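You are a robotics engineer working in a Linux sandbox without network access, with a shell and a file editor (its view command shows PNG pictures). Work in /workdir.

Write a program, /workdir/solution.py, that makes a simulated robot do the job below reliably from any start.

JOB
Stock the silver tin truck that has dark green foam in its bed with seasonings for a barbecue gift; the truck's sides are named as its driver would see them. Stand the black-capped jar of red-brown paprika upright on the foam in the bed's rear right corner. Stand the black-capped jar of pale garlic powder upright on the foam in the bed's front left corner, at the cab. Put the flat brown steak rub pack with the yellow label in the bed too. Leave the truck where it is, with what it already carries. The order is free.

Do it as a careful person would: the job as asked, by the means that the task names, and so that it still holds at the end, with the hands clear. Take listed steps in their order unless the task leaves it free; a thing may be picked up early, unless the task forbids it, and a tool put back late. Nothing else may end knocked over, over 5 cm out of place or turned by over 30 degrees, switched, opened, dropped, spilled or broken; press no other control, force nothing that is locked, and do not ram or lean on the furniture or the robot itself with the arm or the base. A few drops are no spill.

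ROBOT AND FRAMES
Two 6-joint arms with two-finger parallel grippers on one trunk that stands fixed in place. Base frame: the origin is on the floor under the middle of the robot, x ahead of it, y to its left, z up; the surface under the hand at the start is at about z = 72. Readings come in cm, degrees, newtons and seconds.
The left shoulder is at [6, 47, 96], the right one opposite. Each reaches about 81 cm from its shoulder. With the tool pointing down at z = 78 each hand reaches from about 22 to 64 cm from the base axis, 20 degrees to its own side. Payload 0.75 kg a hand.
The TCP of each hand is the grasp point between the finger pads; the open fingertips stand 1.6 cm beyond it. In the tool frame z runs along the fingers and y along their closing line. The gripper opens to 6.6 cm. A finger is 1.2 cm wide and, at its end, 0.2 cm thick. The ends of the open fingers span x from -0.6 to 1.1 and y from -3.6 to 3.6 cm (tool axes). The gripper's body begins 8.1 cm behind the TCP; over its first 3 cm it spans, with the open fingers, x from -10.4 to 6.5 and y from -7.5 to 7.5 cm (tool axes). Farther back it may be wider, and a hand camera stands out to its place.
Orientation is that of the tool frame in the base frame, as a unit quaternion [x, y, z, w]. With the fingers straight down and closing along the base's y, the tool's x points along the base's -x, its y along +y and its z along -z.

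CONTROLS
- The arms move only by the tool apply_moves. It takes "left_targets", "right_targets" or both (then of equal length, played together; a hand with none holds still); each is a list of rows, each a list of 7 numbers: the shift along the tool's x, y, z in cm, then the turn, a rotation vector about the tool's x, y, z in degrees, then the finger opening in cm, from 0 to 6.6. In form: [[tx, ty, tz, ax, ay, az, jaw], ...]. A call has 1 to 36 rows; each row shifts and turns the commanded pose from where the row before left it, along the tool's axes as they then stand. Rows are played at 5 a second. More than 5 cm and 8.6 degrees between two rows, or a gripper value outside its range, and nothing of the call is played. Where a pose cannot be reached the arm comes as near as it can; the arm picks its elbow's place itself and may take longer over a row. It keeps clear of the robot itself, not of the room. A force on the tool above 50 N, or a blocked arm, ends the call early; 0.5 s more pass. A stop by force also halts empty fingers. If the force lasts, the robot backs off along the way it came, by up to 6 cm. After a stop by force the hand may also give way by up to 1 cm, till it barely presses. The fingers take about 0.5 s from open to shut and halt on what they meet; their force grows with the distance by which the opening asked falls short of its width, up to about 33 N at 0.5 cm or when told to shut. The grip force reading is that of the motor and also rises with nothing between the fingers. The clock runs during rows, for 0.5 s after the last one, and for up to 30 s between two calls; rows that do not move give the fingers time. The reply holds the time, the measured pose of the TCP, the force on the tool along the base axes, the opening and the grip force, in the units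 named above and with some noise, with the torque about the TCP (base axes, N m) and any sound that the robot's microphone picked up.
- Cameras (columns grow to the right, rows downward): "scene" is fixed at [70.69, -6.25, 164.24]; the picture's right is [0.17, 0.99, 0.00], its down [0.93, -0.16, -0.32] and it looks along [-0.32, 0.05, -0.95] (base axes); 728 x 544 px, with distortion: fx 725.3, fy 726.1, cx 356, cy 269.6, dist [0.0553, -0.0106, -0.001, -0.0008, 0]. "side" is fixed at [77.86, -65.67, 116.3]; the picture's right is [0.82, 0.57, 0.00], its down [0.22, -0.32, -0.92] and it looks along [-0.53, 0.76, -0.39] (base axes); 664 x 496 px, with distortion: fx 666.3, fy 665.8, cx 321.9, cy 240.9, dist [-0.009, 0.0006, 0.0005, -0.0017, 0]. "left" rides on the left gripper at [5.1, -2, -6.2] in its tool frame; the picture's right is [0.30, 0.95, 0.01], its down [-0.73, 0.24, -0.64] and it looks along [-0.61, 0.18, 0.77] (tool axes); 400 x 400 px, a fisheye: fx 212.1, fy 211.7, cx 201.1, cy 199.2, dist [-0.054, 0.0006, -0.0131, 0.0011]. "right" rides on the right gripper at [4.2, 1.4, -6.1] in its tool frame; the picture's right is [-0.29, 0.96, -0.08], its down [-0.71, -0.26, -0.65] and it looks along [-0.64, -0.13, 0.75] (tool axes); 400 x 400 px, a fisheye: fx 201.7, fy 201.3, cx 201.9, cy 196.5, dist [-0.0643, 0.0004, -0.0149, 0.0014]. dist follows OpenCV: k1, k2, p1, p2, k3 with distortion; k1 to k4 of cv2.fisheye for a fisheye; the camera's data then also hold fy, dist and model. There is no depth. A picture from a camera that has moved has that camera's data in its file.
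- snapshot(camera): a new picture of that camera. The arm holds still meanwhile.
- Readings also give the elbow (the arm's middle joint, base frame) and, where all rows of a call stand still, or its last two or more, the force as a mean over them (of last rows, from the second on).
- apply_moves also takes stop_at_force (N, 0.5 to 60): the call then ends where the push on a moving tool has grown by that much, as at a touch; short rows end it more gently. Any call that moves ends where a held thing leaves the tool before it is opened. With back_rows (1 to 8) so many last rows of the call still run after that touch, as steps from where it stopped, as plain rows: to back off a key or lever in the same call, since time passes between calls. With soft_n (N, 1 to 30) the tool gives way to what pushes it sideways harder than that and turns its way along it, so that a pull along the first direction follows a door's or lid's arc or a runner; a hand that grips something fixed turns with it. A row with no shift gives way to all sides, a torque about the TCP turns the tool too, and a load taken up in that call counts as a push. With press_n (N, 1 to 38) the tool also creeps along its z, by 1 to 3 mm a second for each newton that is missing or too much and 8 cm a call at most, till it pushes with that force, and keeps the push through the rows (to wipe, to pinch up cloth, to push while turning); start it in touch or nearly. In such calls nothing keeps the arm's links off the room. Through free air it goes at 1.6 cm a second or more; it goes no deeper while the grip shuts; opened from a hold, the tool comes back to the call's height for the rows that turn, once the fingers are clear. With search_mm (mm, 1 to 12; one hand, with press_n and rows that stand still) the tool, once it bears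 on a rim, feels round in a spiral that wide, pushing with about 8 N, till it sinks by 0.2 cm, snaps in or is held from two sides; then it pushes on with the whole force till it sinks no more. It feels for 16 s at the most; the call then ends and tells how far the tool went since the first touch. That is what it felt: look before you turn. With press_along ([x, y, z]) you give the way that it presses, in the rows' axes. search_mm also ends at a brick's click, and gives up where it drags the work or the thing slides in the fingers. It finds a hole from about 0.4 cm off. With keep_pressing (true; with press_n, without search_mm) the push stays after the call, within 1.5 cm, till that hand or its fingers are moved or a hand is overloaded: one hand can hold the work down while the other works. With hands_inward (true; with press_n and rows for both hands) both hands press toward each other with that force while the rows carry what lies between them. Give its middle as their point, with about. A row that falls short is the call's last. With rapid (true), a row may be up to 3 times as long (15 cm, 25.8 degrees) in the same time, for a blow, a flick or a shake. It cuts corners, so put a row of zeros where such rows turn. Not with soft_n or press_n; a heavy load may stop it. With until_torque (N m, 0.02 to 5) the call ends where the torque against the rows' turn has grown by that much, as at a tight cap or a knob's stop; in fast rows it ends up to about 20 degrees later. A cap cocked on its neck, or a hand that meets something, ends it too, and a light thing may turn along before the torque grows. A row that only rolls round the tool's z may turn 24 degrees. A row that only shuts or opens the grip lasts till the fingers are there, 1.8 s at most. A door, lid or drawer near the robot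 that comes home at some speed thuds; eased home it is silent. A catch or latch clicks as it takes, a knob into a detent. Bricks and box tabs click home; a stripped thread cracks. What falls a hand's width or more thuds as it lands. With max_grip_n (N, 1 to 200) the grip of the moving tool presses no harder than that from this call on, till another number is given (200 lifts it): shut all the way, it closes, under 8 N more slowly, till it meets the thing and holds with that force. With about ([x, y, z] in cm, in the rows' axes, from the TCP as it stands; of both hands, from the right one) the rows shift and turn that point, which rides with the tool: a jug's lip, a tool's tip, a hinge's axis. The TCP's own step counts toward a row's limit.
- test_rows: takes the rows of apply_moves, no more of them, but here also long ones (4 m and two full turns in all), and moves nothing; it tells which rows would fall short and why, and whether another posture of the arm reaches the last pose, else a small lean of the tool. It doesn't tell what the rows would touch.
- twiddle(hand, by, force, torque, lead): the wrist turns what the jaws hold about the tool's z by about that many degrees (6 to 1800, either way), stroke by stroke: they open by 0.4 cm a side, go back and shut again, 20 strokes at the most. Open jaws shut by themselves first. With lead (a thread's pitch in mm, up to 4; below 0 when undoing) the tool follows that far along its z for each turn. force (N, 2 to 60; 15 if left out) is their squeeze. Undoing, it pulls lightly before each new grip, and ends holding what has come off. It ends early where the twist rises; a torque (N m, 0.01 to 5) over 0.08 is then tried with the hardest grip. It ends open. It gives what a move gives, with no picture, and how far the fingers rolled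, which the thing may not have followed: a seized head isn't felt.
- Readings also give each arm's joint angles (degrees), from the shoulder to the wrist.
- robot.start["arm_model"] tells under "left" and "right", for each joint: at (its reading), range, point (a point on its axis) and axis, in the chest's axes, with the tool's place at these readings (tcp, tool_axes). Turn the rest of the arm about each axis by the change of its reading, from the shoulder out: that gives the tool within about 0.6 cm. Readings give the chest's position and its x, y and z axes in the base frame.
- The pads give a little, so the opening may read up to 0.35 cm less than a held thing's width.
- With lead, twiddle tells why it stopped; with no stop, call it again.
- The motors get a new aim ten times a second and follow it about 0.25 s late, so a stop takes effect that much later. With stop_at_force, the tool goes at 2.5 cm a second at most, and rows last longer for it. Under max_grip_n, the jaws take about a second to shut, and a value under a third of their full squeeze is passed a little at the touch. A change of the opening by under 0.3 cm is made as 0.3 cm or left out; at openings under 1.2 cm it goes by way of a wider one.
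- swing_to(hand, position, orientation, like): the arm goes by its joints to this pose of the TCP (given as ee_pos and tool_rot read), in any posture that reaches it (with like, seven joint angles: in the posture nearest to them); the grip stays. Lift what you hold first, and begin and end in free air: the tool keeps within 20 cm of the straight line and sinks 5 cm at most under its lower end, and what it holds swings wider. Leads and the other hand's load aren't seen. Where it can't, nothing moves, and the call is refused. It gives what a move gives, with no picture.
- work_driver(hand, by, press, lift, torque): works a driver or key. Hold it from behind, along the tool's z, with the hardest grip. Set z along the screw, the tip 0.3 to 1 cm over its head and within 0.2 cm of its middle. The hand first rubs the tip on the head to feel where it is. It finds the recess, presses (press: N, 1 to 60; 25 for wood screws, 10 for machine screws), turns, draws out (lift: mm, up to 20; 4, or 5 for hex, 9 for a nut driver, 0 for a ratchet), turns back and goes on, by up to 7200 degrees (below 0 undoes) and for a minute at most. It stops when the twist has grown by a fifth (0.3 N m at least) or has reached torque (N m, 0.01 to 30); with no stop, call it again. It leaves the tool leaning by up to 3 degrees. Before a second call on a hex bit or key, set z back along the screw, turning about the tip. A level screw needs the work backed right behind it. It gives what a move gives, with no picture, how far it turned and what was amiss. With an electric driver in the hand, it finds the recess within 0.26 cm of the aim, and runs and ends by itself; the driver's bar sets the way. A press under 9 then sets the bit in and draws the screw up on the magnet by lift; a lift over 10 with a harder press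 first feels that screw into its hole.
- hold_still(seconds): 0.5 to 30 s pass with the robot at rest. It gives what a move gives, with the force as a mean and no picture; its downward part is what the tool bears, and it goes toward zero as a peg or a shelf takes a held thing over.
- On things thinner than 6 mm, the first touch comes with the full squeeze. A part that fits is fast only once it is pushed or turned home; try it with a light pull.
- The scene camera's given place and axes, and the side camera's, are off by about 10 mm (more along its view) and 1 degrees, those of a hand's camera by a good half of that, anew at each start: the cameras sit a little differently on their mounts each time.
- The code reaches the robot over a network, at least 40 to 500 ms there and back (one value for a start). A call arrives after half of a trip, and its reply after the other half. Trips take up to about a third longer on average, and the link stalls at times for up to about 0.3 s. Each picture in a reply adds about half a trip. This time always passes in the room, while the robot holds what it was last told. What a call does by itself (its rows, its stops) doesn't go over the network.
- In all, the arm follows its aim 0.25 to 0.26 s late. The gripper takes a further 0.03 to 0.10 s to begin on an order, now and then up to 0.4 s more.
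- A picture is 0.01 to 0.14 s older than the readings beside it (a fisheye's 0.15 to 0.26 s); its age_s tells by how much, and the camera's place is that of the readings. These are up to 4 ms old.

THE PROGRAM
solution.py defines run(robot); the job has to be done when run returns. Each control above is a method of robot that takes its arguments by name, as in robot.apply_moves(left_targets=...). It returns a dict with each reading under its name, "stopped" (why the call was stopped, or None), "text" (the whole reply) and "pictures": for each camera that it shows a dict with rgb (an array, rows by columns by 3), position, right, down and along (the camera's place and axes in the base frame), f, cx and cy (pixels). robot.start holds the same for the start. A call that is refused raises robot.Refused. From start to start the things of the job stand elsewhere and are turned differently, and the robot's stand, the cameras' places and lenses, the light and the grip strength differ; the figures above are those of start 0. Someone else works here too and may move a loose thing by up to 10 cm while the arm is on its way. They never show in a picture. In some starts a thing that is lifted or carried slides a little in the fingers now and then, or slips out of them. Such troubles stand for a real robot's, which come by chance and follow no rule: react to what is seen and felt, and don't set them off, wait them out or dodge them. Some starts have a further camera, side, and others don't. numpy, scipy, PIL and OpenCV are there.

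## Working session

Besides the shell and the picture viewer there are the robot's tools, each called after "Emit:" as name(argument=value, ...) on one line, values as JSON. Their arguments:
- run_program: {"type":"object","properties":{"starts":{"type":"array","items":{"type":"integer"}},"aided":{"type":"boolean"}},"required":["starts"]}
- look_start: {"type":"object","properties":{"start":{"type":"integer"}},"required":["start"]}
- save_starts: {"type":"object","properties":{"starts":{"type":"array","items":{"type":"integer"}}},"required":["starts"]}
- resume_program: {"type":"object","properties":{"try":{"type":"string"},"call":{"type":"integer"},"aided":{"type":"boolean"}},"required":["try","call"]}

Start 0 reads:
time_s: 0.0
left_ee_pos: [40.06, 11.97, 95.98]
left_tool_rot: [0.0, 1.0, 0.006, -0.005]
left_contact_force: [-0.8, 1.2, -0.3]
left_ft_torque: [-0.01, -0.02, 0.04]
left_opening: 6.6
left_gripper_force: 0.0
left_joint angles: [45.8, 28.2, 0.0, 68.9, 0.0, 83.9, 45.8]
left_elbow: [19.49, 33.1, 119.6]
right_ee_pos: [40.63, -24.11, 102.94]
right_tool_rot: [-0.001, 1.0, -0.004, -0.005]
right_contact_force: [0.4, -0.5, -1.0]
right_ft_torque: [0.03, -0.05, 0.02]
right_opening: 6.6
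right_gripper_force: 0.0
right_joint angles: [33.5, 11.5, 0.0, 81.1, 0.0, 88.2, 33.3]
right_elbow: [15.78, -40.49, 124.19]
chest position: [0.01, 0.02, 96.0]
chest axes: [[1.0, 0.0, 0.0], [0.0, 1.0, 0.0], [0.0, 0.0, 1.0]]
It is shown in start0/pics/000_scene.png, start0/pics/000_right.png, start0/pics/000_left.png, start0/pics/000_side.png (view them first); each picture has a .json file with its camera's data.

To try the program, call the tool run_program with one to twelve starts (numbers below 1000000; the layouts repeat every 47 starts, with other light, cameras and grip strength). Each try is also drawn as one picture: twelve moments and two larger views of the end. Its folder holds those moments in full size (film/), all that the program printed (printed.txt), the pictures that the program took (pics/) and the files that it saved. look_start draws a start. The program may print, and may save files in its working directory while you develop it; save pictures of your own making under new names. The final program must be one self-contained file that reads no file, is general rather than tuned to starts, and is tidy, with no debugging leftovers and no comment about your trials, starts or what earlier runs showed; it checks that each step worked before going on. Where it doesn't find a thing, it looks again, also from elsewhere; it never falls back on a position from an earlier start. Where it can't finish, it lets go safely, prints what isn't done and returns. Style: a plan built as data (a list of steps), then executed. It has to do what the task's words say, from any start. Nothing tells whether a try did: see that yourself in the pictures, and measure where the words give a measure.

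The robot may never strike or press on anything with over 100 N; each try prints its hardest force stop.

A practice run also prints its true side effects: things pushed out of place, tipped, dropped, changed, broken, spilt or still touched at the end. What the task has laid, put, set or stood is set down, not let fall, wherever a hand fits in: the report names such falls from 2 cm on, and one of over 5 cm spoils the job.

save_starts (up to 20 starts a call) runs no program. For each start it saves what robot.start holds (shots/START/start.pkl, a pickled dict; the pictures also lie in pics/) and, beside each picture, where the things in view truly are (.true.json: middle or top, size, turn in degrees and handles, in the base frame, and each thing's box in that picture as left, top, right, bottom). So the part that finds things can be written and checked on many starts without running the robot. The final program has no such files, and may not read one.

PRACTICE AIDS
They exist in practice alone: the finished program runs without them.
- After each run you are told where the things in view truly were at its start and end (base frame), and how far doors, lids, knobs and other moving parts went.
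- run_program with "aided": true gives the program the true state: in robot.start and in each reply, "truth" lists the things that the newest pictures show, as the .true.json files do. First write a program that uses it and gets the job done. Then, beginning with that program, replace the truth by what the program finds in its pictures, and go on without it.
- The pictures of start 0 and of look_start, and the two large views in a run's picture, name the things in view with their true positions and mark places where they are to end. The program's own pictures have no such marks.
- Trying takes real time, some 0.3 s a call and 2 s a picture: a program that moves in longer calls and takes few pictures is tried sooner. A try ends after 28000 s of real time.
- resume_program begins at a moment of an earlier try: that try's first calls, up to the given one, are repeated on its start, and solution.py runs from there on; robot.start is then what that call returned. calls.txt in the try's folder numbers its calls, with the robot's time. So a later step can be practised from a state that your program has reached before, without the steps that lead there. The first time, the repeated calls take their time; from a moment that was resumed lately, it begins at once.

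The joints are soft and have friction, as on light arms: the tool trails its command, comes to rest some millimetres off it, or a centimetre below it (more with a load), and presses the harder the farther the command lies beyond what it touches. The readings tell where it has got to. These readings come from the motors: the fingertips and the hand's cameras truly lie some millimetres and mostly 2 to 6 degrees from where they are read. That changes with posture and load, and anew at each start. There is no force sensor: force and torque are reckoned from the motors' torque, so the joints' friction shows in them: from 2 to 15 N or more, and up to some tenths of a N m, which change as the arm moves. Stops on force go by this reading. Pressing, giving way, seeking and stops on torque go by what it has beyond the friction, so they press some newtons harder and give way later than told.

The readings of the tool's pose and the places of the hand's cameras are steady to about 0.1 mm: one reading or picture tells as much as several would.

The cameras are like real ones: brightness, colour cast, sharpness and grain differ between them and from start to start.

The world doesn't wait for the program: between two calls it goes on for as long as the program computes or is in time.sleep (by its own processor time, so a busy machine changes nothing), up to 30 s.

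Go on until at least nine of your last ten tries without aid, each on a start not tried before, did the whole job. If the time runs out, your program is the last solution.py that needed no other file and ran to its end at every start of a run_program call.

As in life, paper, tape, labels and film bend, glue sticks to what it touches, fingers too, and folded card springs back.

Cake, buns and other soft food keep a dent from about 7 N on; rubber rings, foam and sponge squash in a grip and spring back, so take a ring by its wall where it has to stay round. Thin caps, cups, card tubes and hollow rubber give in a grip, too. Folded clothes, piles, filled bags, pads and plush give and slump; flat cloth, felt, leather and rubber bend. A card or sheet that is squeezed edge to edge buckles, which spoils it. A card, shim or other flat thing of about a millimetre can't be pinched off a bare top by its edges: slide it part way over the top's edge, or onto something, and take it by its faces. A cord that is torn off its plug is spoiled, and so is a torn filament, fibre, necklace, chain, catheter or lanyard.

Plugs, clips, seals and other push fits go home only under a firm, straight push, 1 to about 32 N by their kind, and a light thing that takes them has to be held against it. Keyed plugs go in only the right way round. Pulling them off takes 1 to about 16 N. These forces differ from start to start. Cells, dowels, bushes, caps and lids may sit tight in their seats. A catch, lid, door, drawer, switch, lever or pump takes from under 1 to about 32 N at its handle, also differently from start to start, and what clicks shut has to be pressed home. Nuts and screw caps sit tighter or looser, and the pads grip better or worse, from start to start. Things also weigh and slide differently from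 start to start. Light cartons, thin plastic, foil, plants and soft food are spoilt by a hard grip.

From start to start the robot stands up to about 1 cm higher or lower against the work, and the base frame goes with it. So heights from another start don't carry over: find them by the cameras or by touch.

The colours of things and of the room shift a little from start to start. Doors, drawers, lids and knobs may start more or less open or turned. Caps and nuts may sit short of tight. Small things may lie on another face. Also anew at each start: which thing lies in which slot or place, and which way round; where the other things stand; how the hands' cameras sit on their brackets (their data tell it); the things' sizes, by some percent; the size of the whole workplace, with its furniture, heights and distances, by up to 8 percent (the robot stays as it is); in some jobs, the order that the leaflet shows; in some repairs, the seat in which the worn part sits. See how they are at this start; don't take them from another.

```bash
cd /workdir; ls -laR . | head -50; for f in start0/pics/*.json; do echo $f; cat $f; echo; done; nproc; free -g; python3 -c "import cv2, numpy, scipy; print(cv2.__version__, numpy.__version__, scipy.__version__)"; pip list 2>/dev/null
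```

```text
.:
total 16
drwxr-xr-x  4 agent agent 4096 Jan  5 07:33 .
drwxr-xr-x 22 root  root  4096 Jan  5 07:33 ..
drwxr-xr-x  2 agent agent 4096 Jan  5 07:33 pics
drwxr-xr-x  3 agent agent 4096 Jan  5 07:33 start0

./pics:
total 8
drwxr-xr-x 2 agent agent 4096 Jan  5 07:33 .
drwxr-xr-x 4 agent agent 4096 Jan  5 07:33 ..

./start0:
total 12
drwxr-xr-x 3 agent agent 4096 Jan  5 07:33 .
drwxr-xr-x 4 agent agent 4096 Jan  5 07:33 ..
drwxr-xr-x 2 agent agent 4096 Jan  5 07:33 pics

./start0/pics:
total 1516
drwxr-xr-x 2 agent agent   4096 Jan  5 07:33 .
drwxr-xr-x 3 agent agent   4096 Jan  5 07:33 ..
-rw-r--r-- 1 agent agent    270 Jan  1  1970 000_left.json
-rw-r--r-- 1 agent agent 247440 Jan  1  1970 000_left.png
-rw-r--r-- 1 agent agent    273 Jan  1  1970 000_right.json
-rw-r--r-- 1 agent agent 248436 Jan  1  1970 000_right.png
-rw-r--r-- 1 agent agent    273 Jan  1  1970 000_scene.json
-rw-r--r-- 1 agent agent 556924 Jan  1  1970 000_scene.png
-rw-r--r-- 1 agent agent    272 Jan  1  1970 000_side.json
-rw-r--r-- 1 agent agent 467411 Jan  1  1970 000_side.png
start0/pics/000_left.json
{"position": [35.09, 9.95, 102.06], "right": [-0.3025, 0.9531, 0.0016], "down": [0.7397, 0.2337, 0.6312], "along": [0.6012, 0.1921, -0.7757], "f": 212.1, "cx": 201.1, "cy": 199.2, "fy": 211.7, "dist": [-0.054, 0.0006, -0.0131, 0.0011], "model": "fisheye", "age_s": 0.22}
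start0/pics/000_right.json
{"position": [36.42, -22.74, 109.11], "right": [0.2844, 0.9564, 0.0664], "down": [0.7179, -0.2584, 0.6464], "along": [0.6354, -0.1362, -0.76], "f": 201.7, "cx": 201.9, "cy": 196.5, "fy": 201.3, "dist": [-0.0643, 0.0004, -0.0149, 0.0014], "model": "fisheye", "age_s": 0.164}
start0/pics/000_scene.json
{"position": [70.69, -6.25, 164.24], "right": [0.1663, 0.9861, 0.0], "down": [0.9332, -0.1574, -0.323], "along": [-0.3185, 0.0537, -0.9464], "f": 725.3, "cx": 356.0, "cy": 269.6, "fy": 726.1, "dist": [0.0553, -0.0106, -0.001, -0.0008, 0], "model": "radial", "age_s": 0.093}
start0/pics/000_side.json
{"position": [77.86, -65.67, 116.3], "right": [0.8203, 0.5719, 0.0], "down": [0.223, -0.3199, -0.9208], "along": [-0.5266, 0.7554, -0.3899], "f": 666.3, "cx": 321.9, "cy": 240.9, "fy": 665.8, "dist": [-0.009, 0.0006, 0.0005, -0.0017, 0], "model": "radial", "age_s": 0.102}
2
               total        used        free      shared  buff/cache   available
Mem:               3           0           3           0           0           3
Swap:              0           0           0
4.12.0 2.3.5 1.16.1
```

View /workdir/start0/pics/000_scene.png

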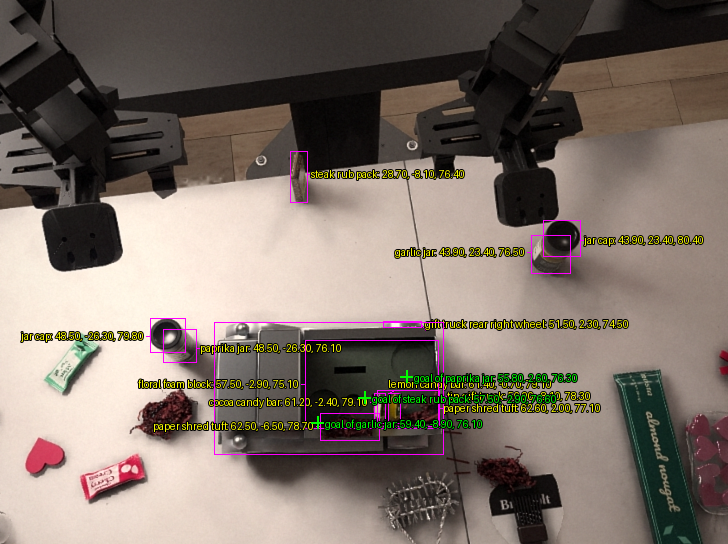

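View /workdir/start0/pics/000_side.png

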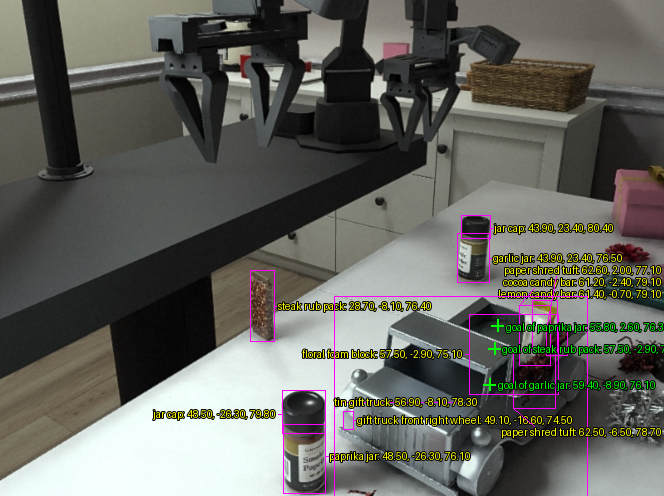

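View /workdir/start0/pics/000_left.png

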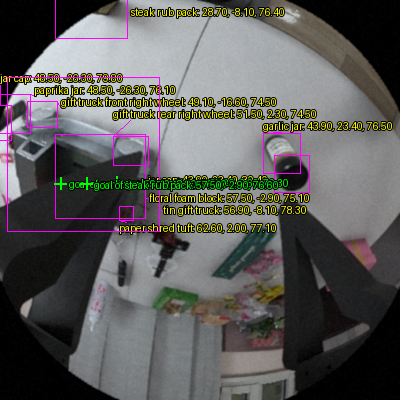

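View /workdir/start0/pics/000_right.png

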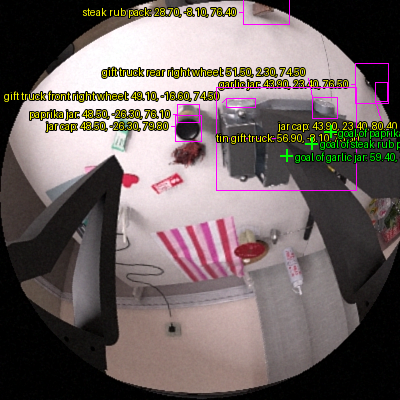

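Emit:
save_starts(starts=[0,1,2,3,4,5,6,7,8,9,10,11,12,13,14,15,16,17,18,19])

```text
shots/0: start.pkl, pics/000_scene.true.json, pics/000_right.true.json, pics/000_left.true.json, pics/000_side.true.json
shots/1: start.pkl, pics/000_scene.true.json, pics/000_right.true.json, pics/000_left.true.json, pics/000_side.true.json
shots/2: start.pkl, pics/000_scene.true.json, pics/000_right.true.json, pics/000_left.true.json, pics/000_side.true.json
shots/3: start.pkl, pics/000_scene.true.json, pics/000_right.true.json, pics/000_left.true.json, pics/000_side.true.json
shots/4: start.pkl, pics/000_scene.true.json, pics/000_right.true.json, pics/000_left.true.json, pics/000_side.true.json
shots/5: start.pkl, pics/000_scene.true.json, pics/000_right.true.json, pics/000_left.true.json, pics/000_side.true.json
shots/6: start.pkl, pics/000_scene.true.json, pics/000_right.true.json, pics/000_left.true.json, pics/000_side.true.json
shots/7: start.pkl, pics/000_scene.true.json, pics/000_right.true.json, pics/000_left.true.json, pics/000_side.true.json
shots/8: start.pkl, pics/000_scene.true.json, pics/000_right.true.json, pics/000_left.true.json, pics/000_side.true.json
shots/9: start.pkl, pics/000_scene.true.json, pics/000_right.true.json, pics/000_left.true.json, pics/000_side.true.json
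shots/10: start.pkl, pics/000_scene.true.json, pics/000_right.true.json, pics/000_left.true.json, pics/000_side.true.json
shots/11: start.pkl, pics/000_scene.true.json, pics/000_right.true.json, pics/000_left.true.json, pics/000_side.true.json
shots/12: start.pkl, pics/000_scene.true.json, pics/000_right.true.json, pics/000_left.true.json, pics/000_side.true.json
shots/13: start.pkl, pics/000_scene.true.json, pics/000_right.true.json, pics/000_left.true.json, pics/000_side.true.json
shots/14: start.pkl, pics/000_scene.true.json, pics/000_right.true.json, pics/000_left.true.json, pics/000_side.true.json
shots/15: start.pkl, pics/000_scene.true.json, pics/000_right.true.json, pics/000_left.true.json, pics/000_side.true.json
shots/16: start.pkl, pics/000_scene.true.json, pics/000_right.true.json, pics/000_left.true.json, pics/000_side.true.json
shots/17: start.pkl, pics/000_scene.true.json, pics/000_right.true.json, pics/000_left.true.json, pics/000_side.true.json
shots/18: start.pkl, pics/000_scene.true.json, pics/000_right.true.json, pics/000_left.true.json, pics/000_side.true.json
shots/19: start.pkl, pics/000_scene.true.json, pics/000_right.true.json, pics/000_left.true.json, pics/000_side.true.json
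```

View /workdir/shots/0/pics/000_scene.png

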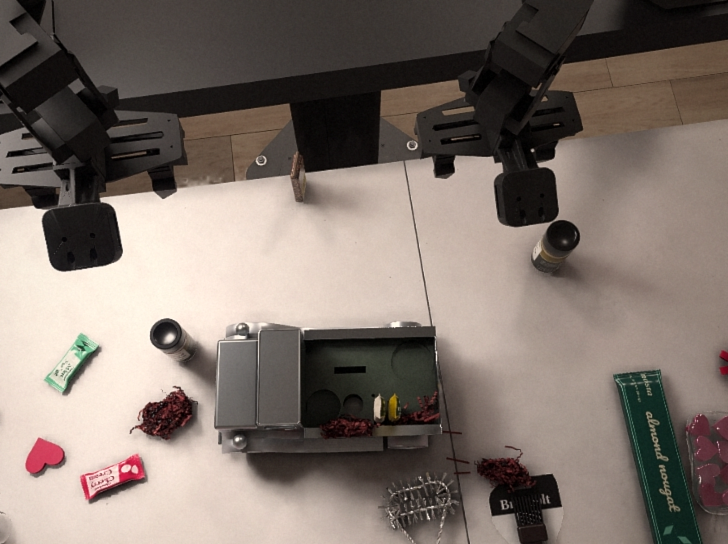

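```bash
cd /workdir; mkdir -p dev view; cat > dev/mont.py <<'E'
import sys, cv2, numpy as np
def montage(ims, cols, scale=1.0, labels=None):
    out=[]
    h=max(i.shape[0] for i in ims); w=max(i.shape[1] for i in ims)
    for k,i in enumerate(ims):
        if i.ndim==2: i=cv2.cvtColor(i,cv2.COLOR_GRAY2BGR)
        c=np.zeros((h,w,3),np.uint8); c[:i.shape[0],:i.shape[1]]=i
        c=cv2.resize(c,None,fx=scale,fy=scale,interpolation=cv2.INTER_AREA if scale<1 else cv2.INTER_CUBIC)
        if labels: cv2.putText(c,str(labels[k]),(4,16),0,0.55,(0,255,255),1,cv2.LINE_AA)
        out.append(c)
    while len(out)%cols: out.append(np.zeros_like(out[0]))
    return np.vstack([np.hstack(out[r:r+cols]) for r in range(0,len(out),cols)])
if __name__=='__main__':
    o,cols,sc=sys.argv[1],int(sys.argv[2]),float(sys.argv[3])
    fs=sys.argv[4:]
    cv2.imwrite(o,montage([cv2.imread(f) for f in fs],cols,sc,[f.replace('shots/','').replace('/pics','').replace('.png','')[-28:] for f in fs]))
E
python3 - <<'E'
import cv2,numpy as np
i=cv2.imread('shots/0/pics/000_scene.png')[300:480,200:470]
i=(255*(i/255.)**0.6).astype(np.uint8)
cv2.imwrite('view/a.png',cv2.resize(i,None,fx=5,fy=5,interpolation=cv2.INTER_CUBIC))
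E
python3 dev/mont.py view/m1.png 3 0.9 shots/{1,2,3,4,5,6,7,8,9}/pics/000_scene.png
python3 dev/mont.py view/m2.png 3 0.9 shots/{10,11,12,13,14,15,16,17,18}/pics/000_scene.png
```

```text
(no output)
```

View /workdir/view/a.png

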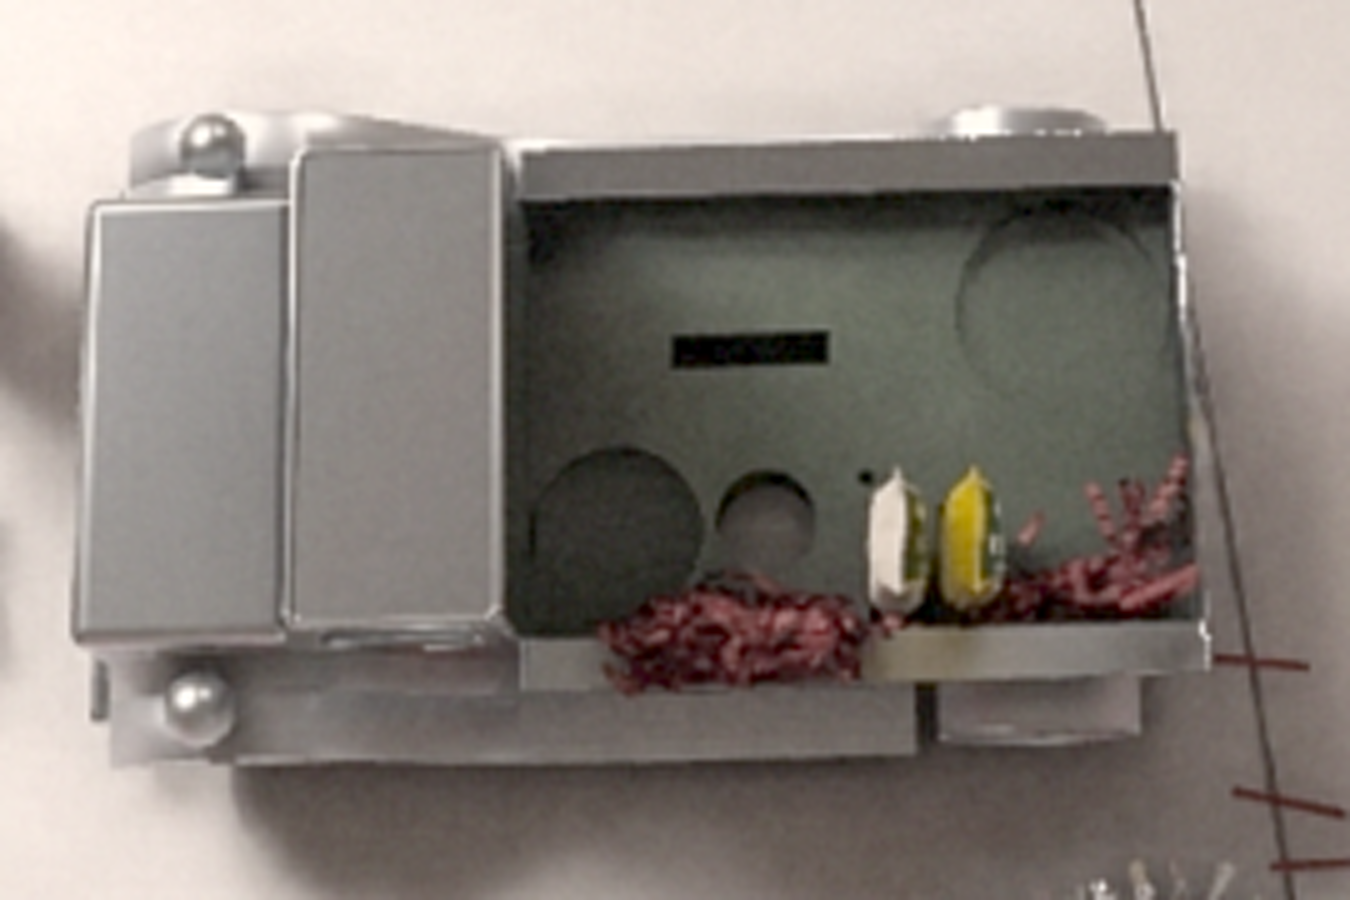

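View /workdir/view/m1.png

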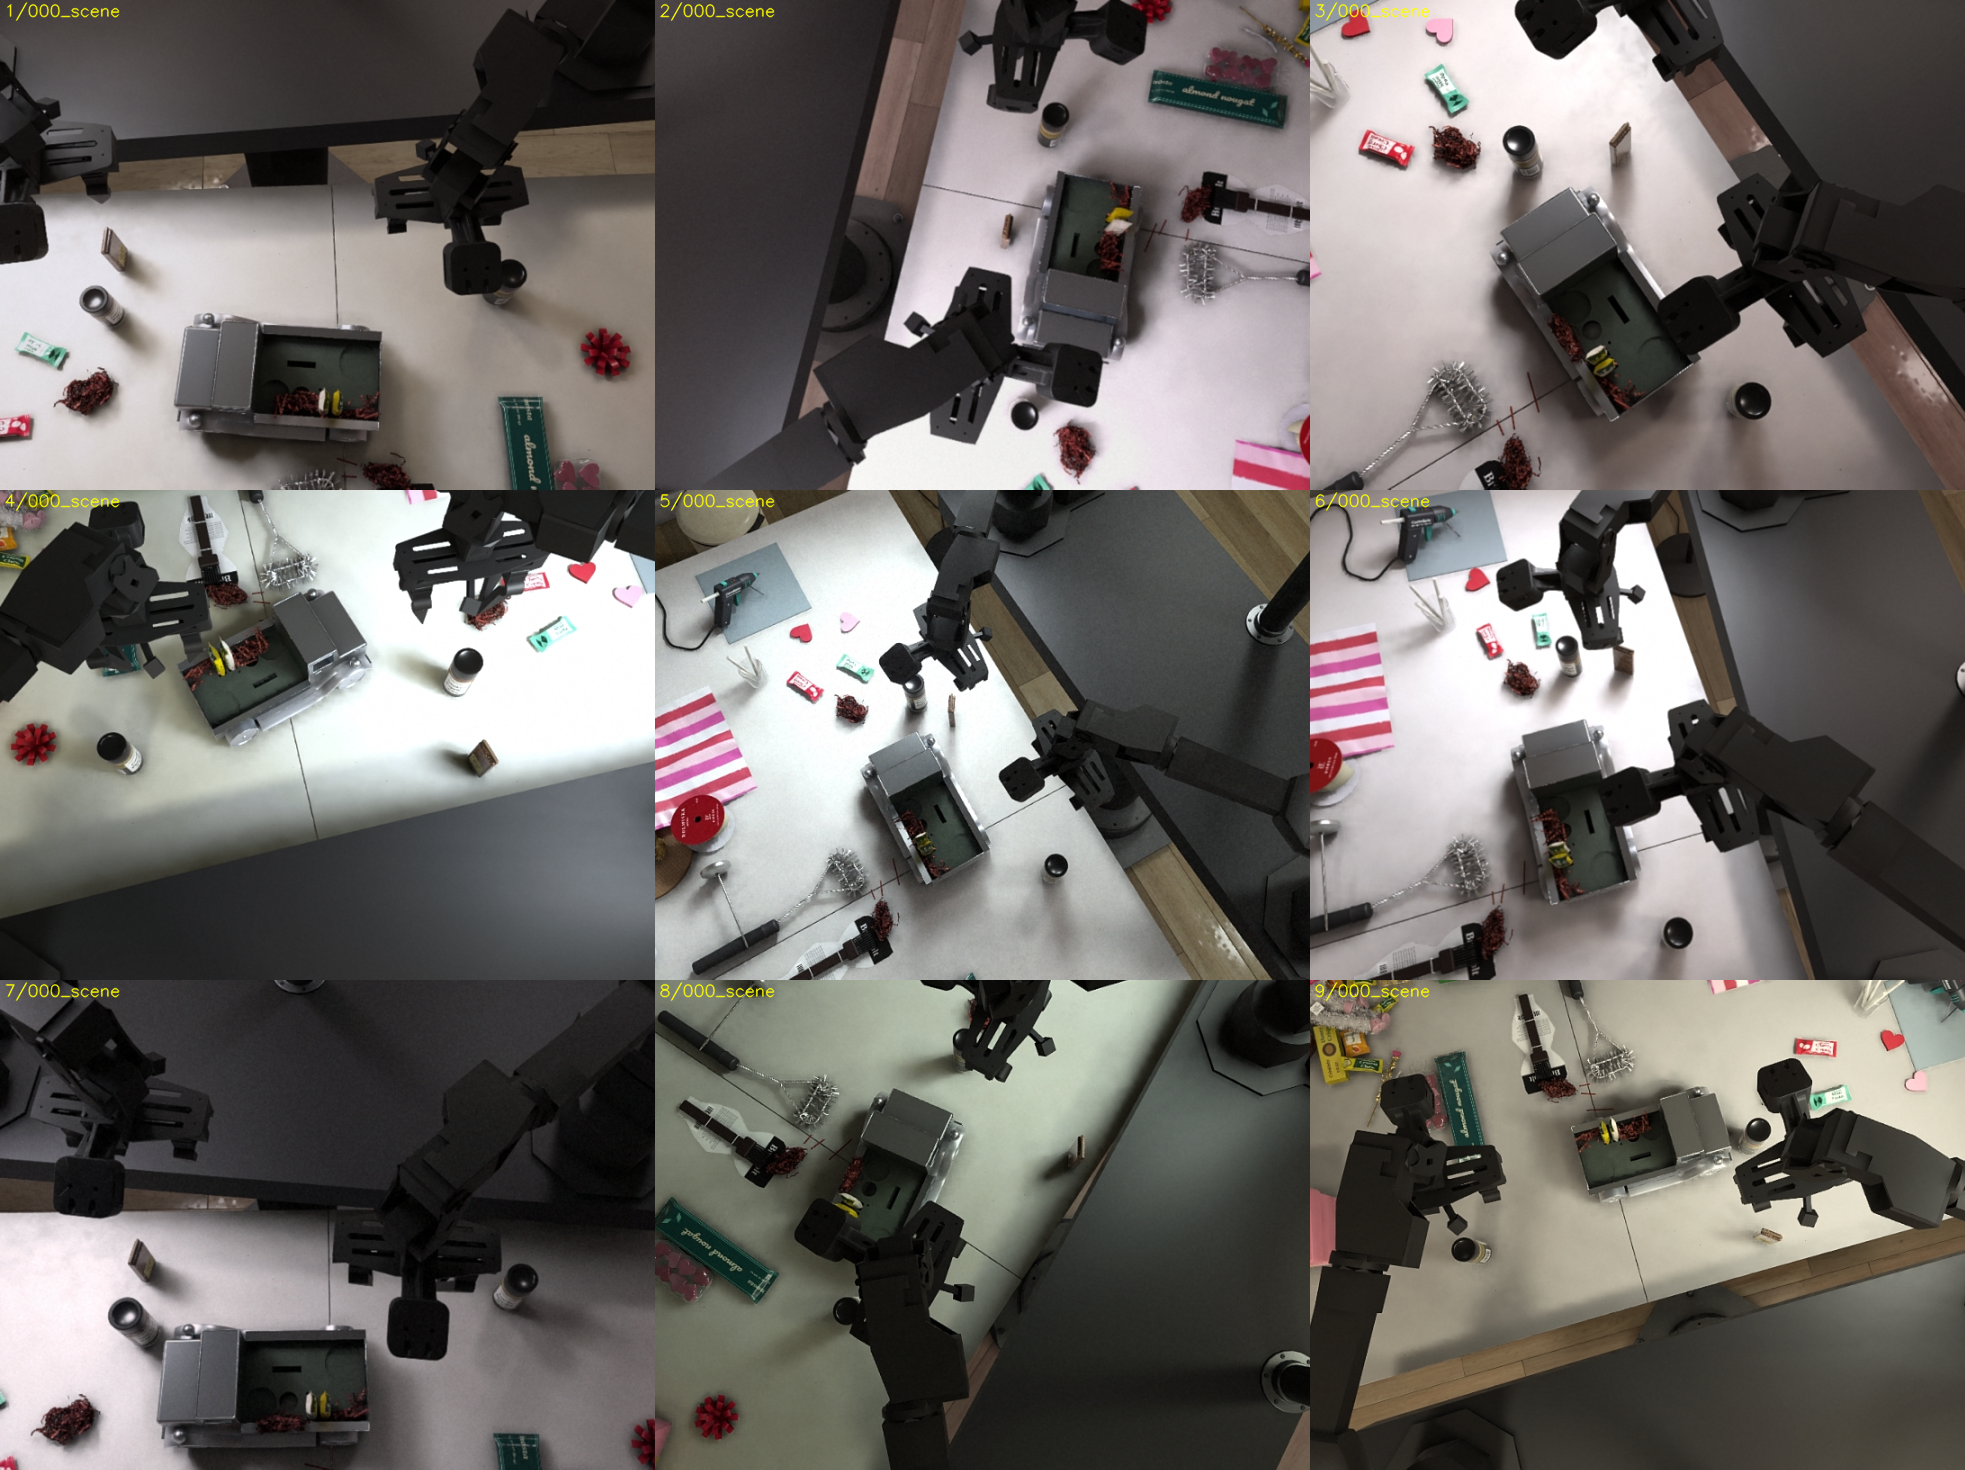

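View /workdir/view/m2.png

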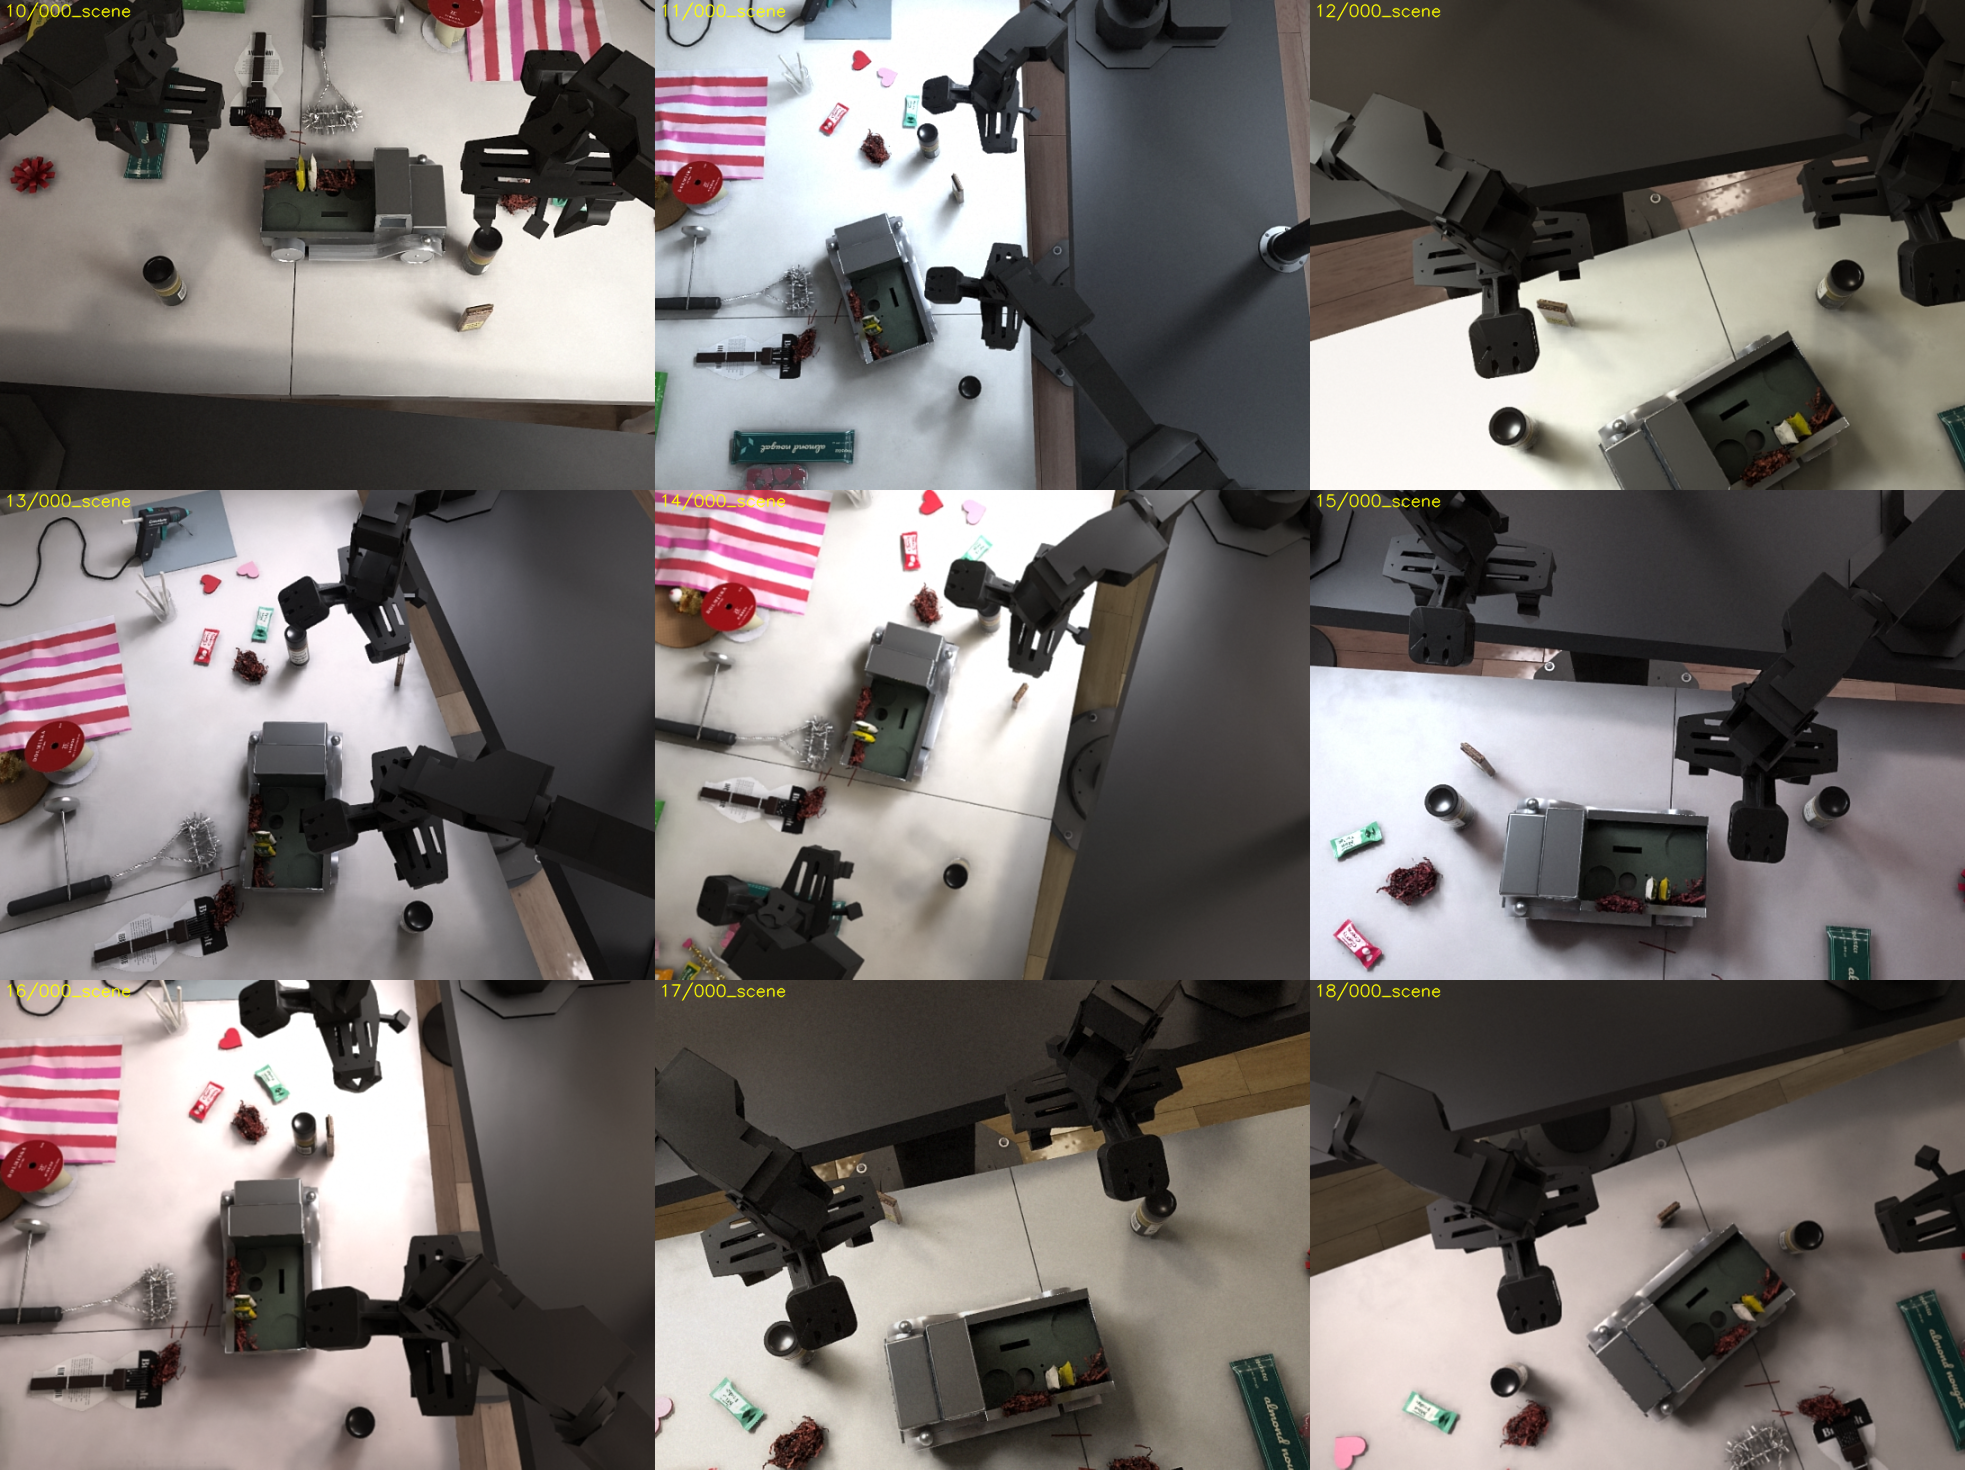

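```bash
cd /workdir; cat > dev/tab.py <<'E'
import json,glob,pickle,os,sys
import numpy as np
def truth(s):
    T={}
    for f in sorted(glob.glob(f'shots/{s}/pics/*.true.json')):
        for t in json.load(open(f))['things']:
            k=(t['name'],tuple(t.get('centre',t.get('top'))))
            T[k]=t
    D={}
    for (n,_),t in T.items(): D.setdefault(n,[]).append(t)
    return D
if __name__=='__main__':
  for s in sorted(int(x) for x in os.listdir('shots')):
    D=truth(s); d=pickle.load(open(f'shots/{s}/start.pkl','rb'))
    def g(n):
        if n not in D: return '-'
        t=D[n][0]; return f"{t.get('centre',t.get('top'))} {t['size']} y{t['yaw']:.0f} t{t.get('tilt','')}".replace(', ',',')
    print(s,'side' in d['pictures'],'T',g('tin gift truck'),'P',g('paprika jar'),'G',g('garlic jar'),'S',g('steak rub pack'))
E
python3 dev/tab.py
```

```text
0 True T [56.9,-8.1,78.3] [27.1,15.7,10.3] y-97 t0 P [48.5,-26.3,76.1] [3.7,3.7,8.2] y77 t0 G [43.9,23.4,76.5] [4.0,4.0,8.9] y-44 t0 S [28.7,-8.1,76.4] [3.6,1.2,8.7] y164 t0
1 True T - P [38.9,-26.3,74.9] [3.7,3.7,8.1] y164 t0 G [40.2,28.9,75.2] [3.9,3.9,8.7] y-133 t0 S [30.6,-25.0,75.2] [3.7,1.2,8.8] y174 t0
2 True T [52.6,1.0,76.6] [26.3,15.3,10.0] y-91 t0 P [47.4,-21.1,74.5] [3.6,3.6,8.0] y-101 t0 G [44.6,21.7,74.8] [3.9,3.9,8.7] y168 t0 S [40.7,4.0,74.6] [3.7,1.2,8.4] y91 t0
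3 True T - P [46.2,-22.9,76.6] [4.0,4.0,8.8] y-74 t0 G [39.1,19.1,76.7] [4.1,4.1,9.0] y-137 t0 S [34.7,-17.1,76.6] [3.6,1.2,8.9] y21 t0
4 True T - P [37.7,-21.7,74.5] [4.0,4.0,8.9] y-131 t0 G [37.2,29.0,74.4] [3.9,3.9,8.7] y-22 t0 S [24.7,-20.8,74.3] [3.7,1.2,8.4] y-168 t0
5 True T [52.6,-5.1,77.6] [26.7,15.5,10.2] y-92 t0 P [43.0,-26.0,76.0] [4.1,4.1,9.2] y-160 t0 G [38.6,17.2,75.8] [4.0,4.0,8.8] y-105 t0 S [38.6,-19.0,75.9] [3.7,1.2,8.9] y56 t0
6 True T [48.3,6.5,80.3] [27.5,16.0,10.5] y-85 t0 P [45.0,-20.6,78.1] [3.8,3.8,8.4] y146 t0 G [36.4,28.2,78.4] [4.1,4.1,9.0] y-83 t0 S [35.5,-18.6,78.2] [3.8,1.2,8.6] y-32 t0
7 True T - P [38.3,-16.7,77.2] [4.3,4.3,9.6] y154 t0 G [28.5,35.5,76.9] [4.1,4.1,9.0] y56 t0 S [29.0,-18.0,76.6] [3.8,1.2,8.5] y174 t0
8 True T [47.0,1.9,79.1] [27.7,16.1,10.6] y-85 t0 P [47.1,-23.1,76.9] [3.9,3.9,8.5] y77 t0 G [41.4,23.5,77.2] [4.1,4.1,9.1] y-25 t0 S [22.2,-16.9,77.3] [3.7,1.2,9.3] y-63 t0
9 True T [51.0,2.7,78.3] [27.0,15.7,10.3] y-90 t0 P [47.0,-15.2,76.6] [4.1,4.1,9.2] y116 t0 G [41.0,38.7,76.5] [4.0,4.0,8.9] y81 t0 S [29.1,-12.2,76.3] [3.7,1.2,8.5] y-128 t0
10 True T - P [42.9,-13.3,76.6] [3.9,3.9,8.7] y91 t0 G [34.5,31.5,76.8] [4.1,4.1,9.0] y120 t0 S [32.8,-12.3,76.5] [3.6,1.2,8.6] y-75 t0
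11 True T [54.2,6.5,79.0] [27.1,15.7,10.3] y-71 t0 P [45.8,-23.6,77.2] [4.0,4.0,9.0] y12 t0 G [36.9,25.6,77.2] [4.0,4.0,8.9] y-80 t0 S [39.8,-13.6,77.2] [3.8,1.2,9.0] y114 t0
12 True T [52.0,13.7,79.3] [27.3,15.9,10.4] y-71 t0 P [46.8,-10.8,77.5] [4.2,4.2,9.2] y-2 t0 G [36.6,32.8,77.4] [4.1,4.1,9.0] y-38 t0 S [33.2,-4.0,77.3] [3.8,1.2,8.9] y69 t0
13 True T [51.0,2.5,77.6] [27.2,15.8,10.3] y-109 t0 P [42.2,-25.4,75.5] [3.8,3.8,8.4] y172 t0 G [38.4,25.0,75.7] [4.0,4.0,8.9] y139 t0 S [26.1,-15.7,75.7] [3.5,1.1,8.8] y-117 t0
14 True T - P [44.1,-17.2,75.2] [4.2,4.2,9.4] y62 t0 G [36.1,28.3,74.9] [4.0,4.0,8.8] y172 t0 S [34.5,-4.4,74.8] [3.7,1.2,8.6] y72 t0
15 True T [48.2,6.1,79.2] [27.4,15.9,10.4] y-87 t0 P [43.2,-15.9,77.5] [4.2,4.2,9.3] y80 t0 G [37.8,35.5,77.3] [4.1,4.1,9.0] y-10 t0 S [35.8,-13.7,77.1] [3.8,1.2,8.5] y58 t0
16 True T [50.8,-1.6,77.6] [27.0,15.7,10.3] y-93 t0 P [43.7,-23.1,75.6] [3.8,3.8,8.5] y-74 t0 G [39.5,22.8,75.8] [4.0,4.0,8.9] y-170 t0 S [39.6,-22.5,75.8] [3.8,1.2,9.0] y-91 t0
17 True T [51.0,-4.0,79.1] [27.3,15.9,10.4] y-94 t0 P [41.0,-28.2,77.4] [4.2,4.2,9.3] y-57 t0 G [38.0,22.5,77.2] [4.1,4.1,9.0] y112 t0 S [26.5,-12.1,77.2] [3.7,1.2,9.0] y47 t0
18 True T - P [51.1,-17.6,75.2] [3.7,3.7,8.2] y160 t0 G [42.4,26.3,75.5] [3.9,3.9,8.7] y111 t0 S [34.5,9.1,75.5] [3.5,1.2,8.7] y-66 t0
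19 True T [51.5,-7.8,78.4] [27.0,15.7,10.3] y-95 t0 P [43.0,-25.0,76.5] [3.9,3.9,8.7] y-8 t0 G [43.0,27.1,76.6] [4.0,4.0,8.9] y-147 t0 S [33.3,-26.0,76.4] [3.7,1.2,8.5] y176 t0
```

Emit:
save_starts(starts=[20,21,22,23,24,25,26,27,28,29,30,31,32,33])

```text
shots/20: start.pkl, pics/000_scene.true.json, pics/000_right.true.json, pics/000_left.true.json, pics/000_side.true.json
shots/21: start.pkl, pics/000_scene.true.json, pics/000_right.true.json, pics/000_left.true.json, pics/000_side.true.json
shots/22: start.pkl, pics/000_scene.true.json, pics/000_right.true.json, pics/000_left.true.json, pics/000_side.true.json
shots/23: start.pkl, pics/000_scene.true.json, pics/000_right.true.json, pics/000_left.true.json, pics/000_side.true.json
shots/24: start.pkl, pics/000_scene.true.json, pics/000_right.true.json, pics/000_left.true.json, pics/000_side.true.json
shots/25: start.pkl, pics/000_scene.true.json, pics/000_right.true.json, pics/000_left.true.json, pics/000_side.true.json
shots/26: start.pkl, pics/000_scene.true.json, pics/000_right.true.json, pics/000_left.true.json, pics/000_side.true.json
shots/27: start.pkl, pics/000_scene.true.json, pics/000_right.true.json, pics/000_left.true.json, pics/000_side.true.json
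shots/28: start.pkl, pics/000_scene.true.json, pics/000_right.true.json, pics/000_left.true.json, pics/000_side.true.json
shots/29: start.pkl, pics/000_scene.true.json, pics/000_right.true.json, pics/000_left.true.json, pics/000_side.true.json
shots/30: start.pkl, pics/000_scene.true.json, pics/000_right.true.json, pics/000_left.true.json, pics/000_side.true.json
shots/31: start.pkl, pics/000_scene.true.json, pics/000_right.true.json, pics/000_left.true.json, pics/000_side.true.json
shots/32: start.pkl, pics/000_scene.true.json, pics/000_right.true.json, pics/000_left.true.json, pics/000_side.true.json
shots/33: start.pkl, pics/000_scene.true.json, pics/000_right.true.json, pics/000_left.true.json, pics/000_side.true.json
```

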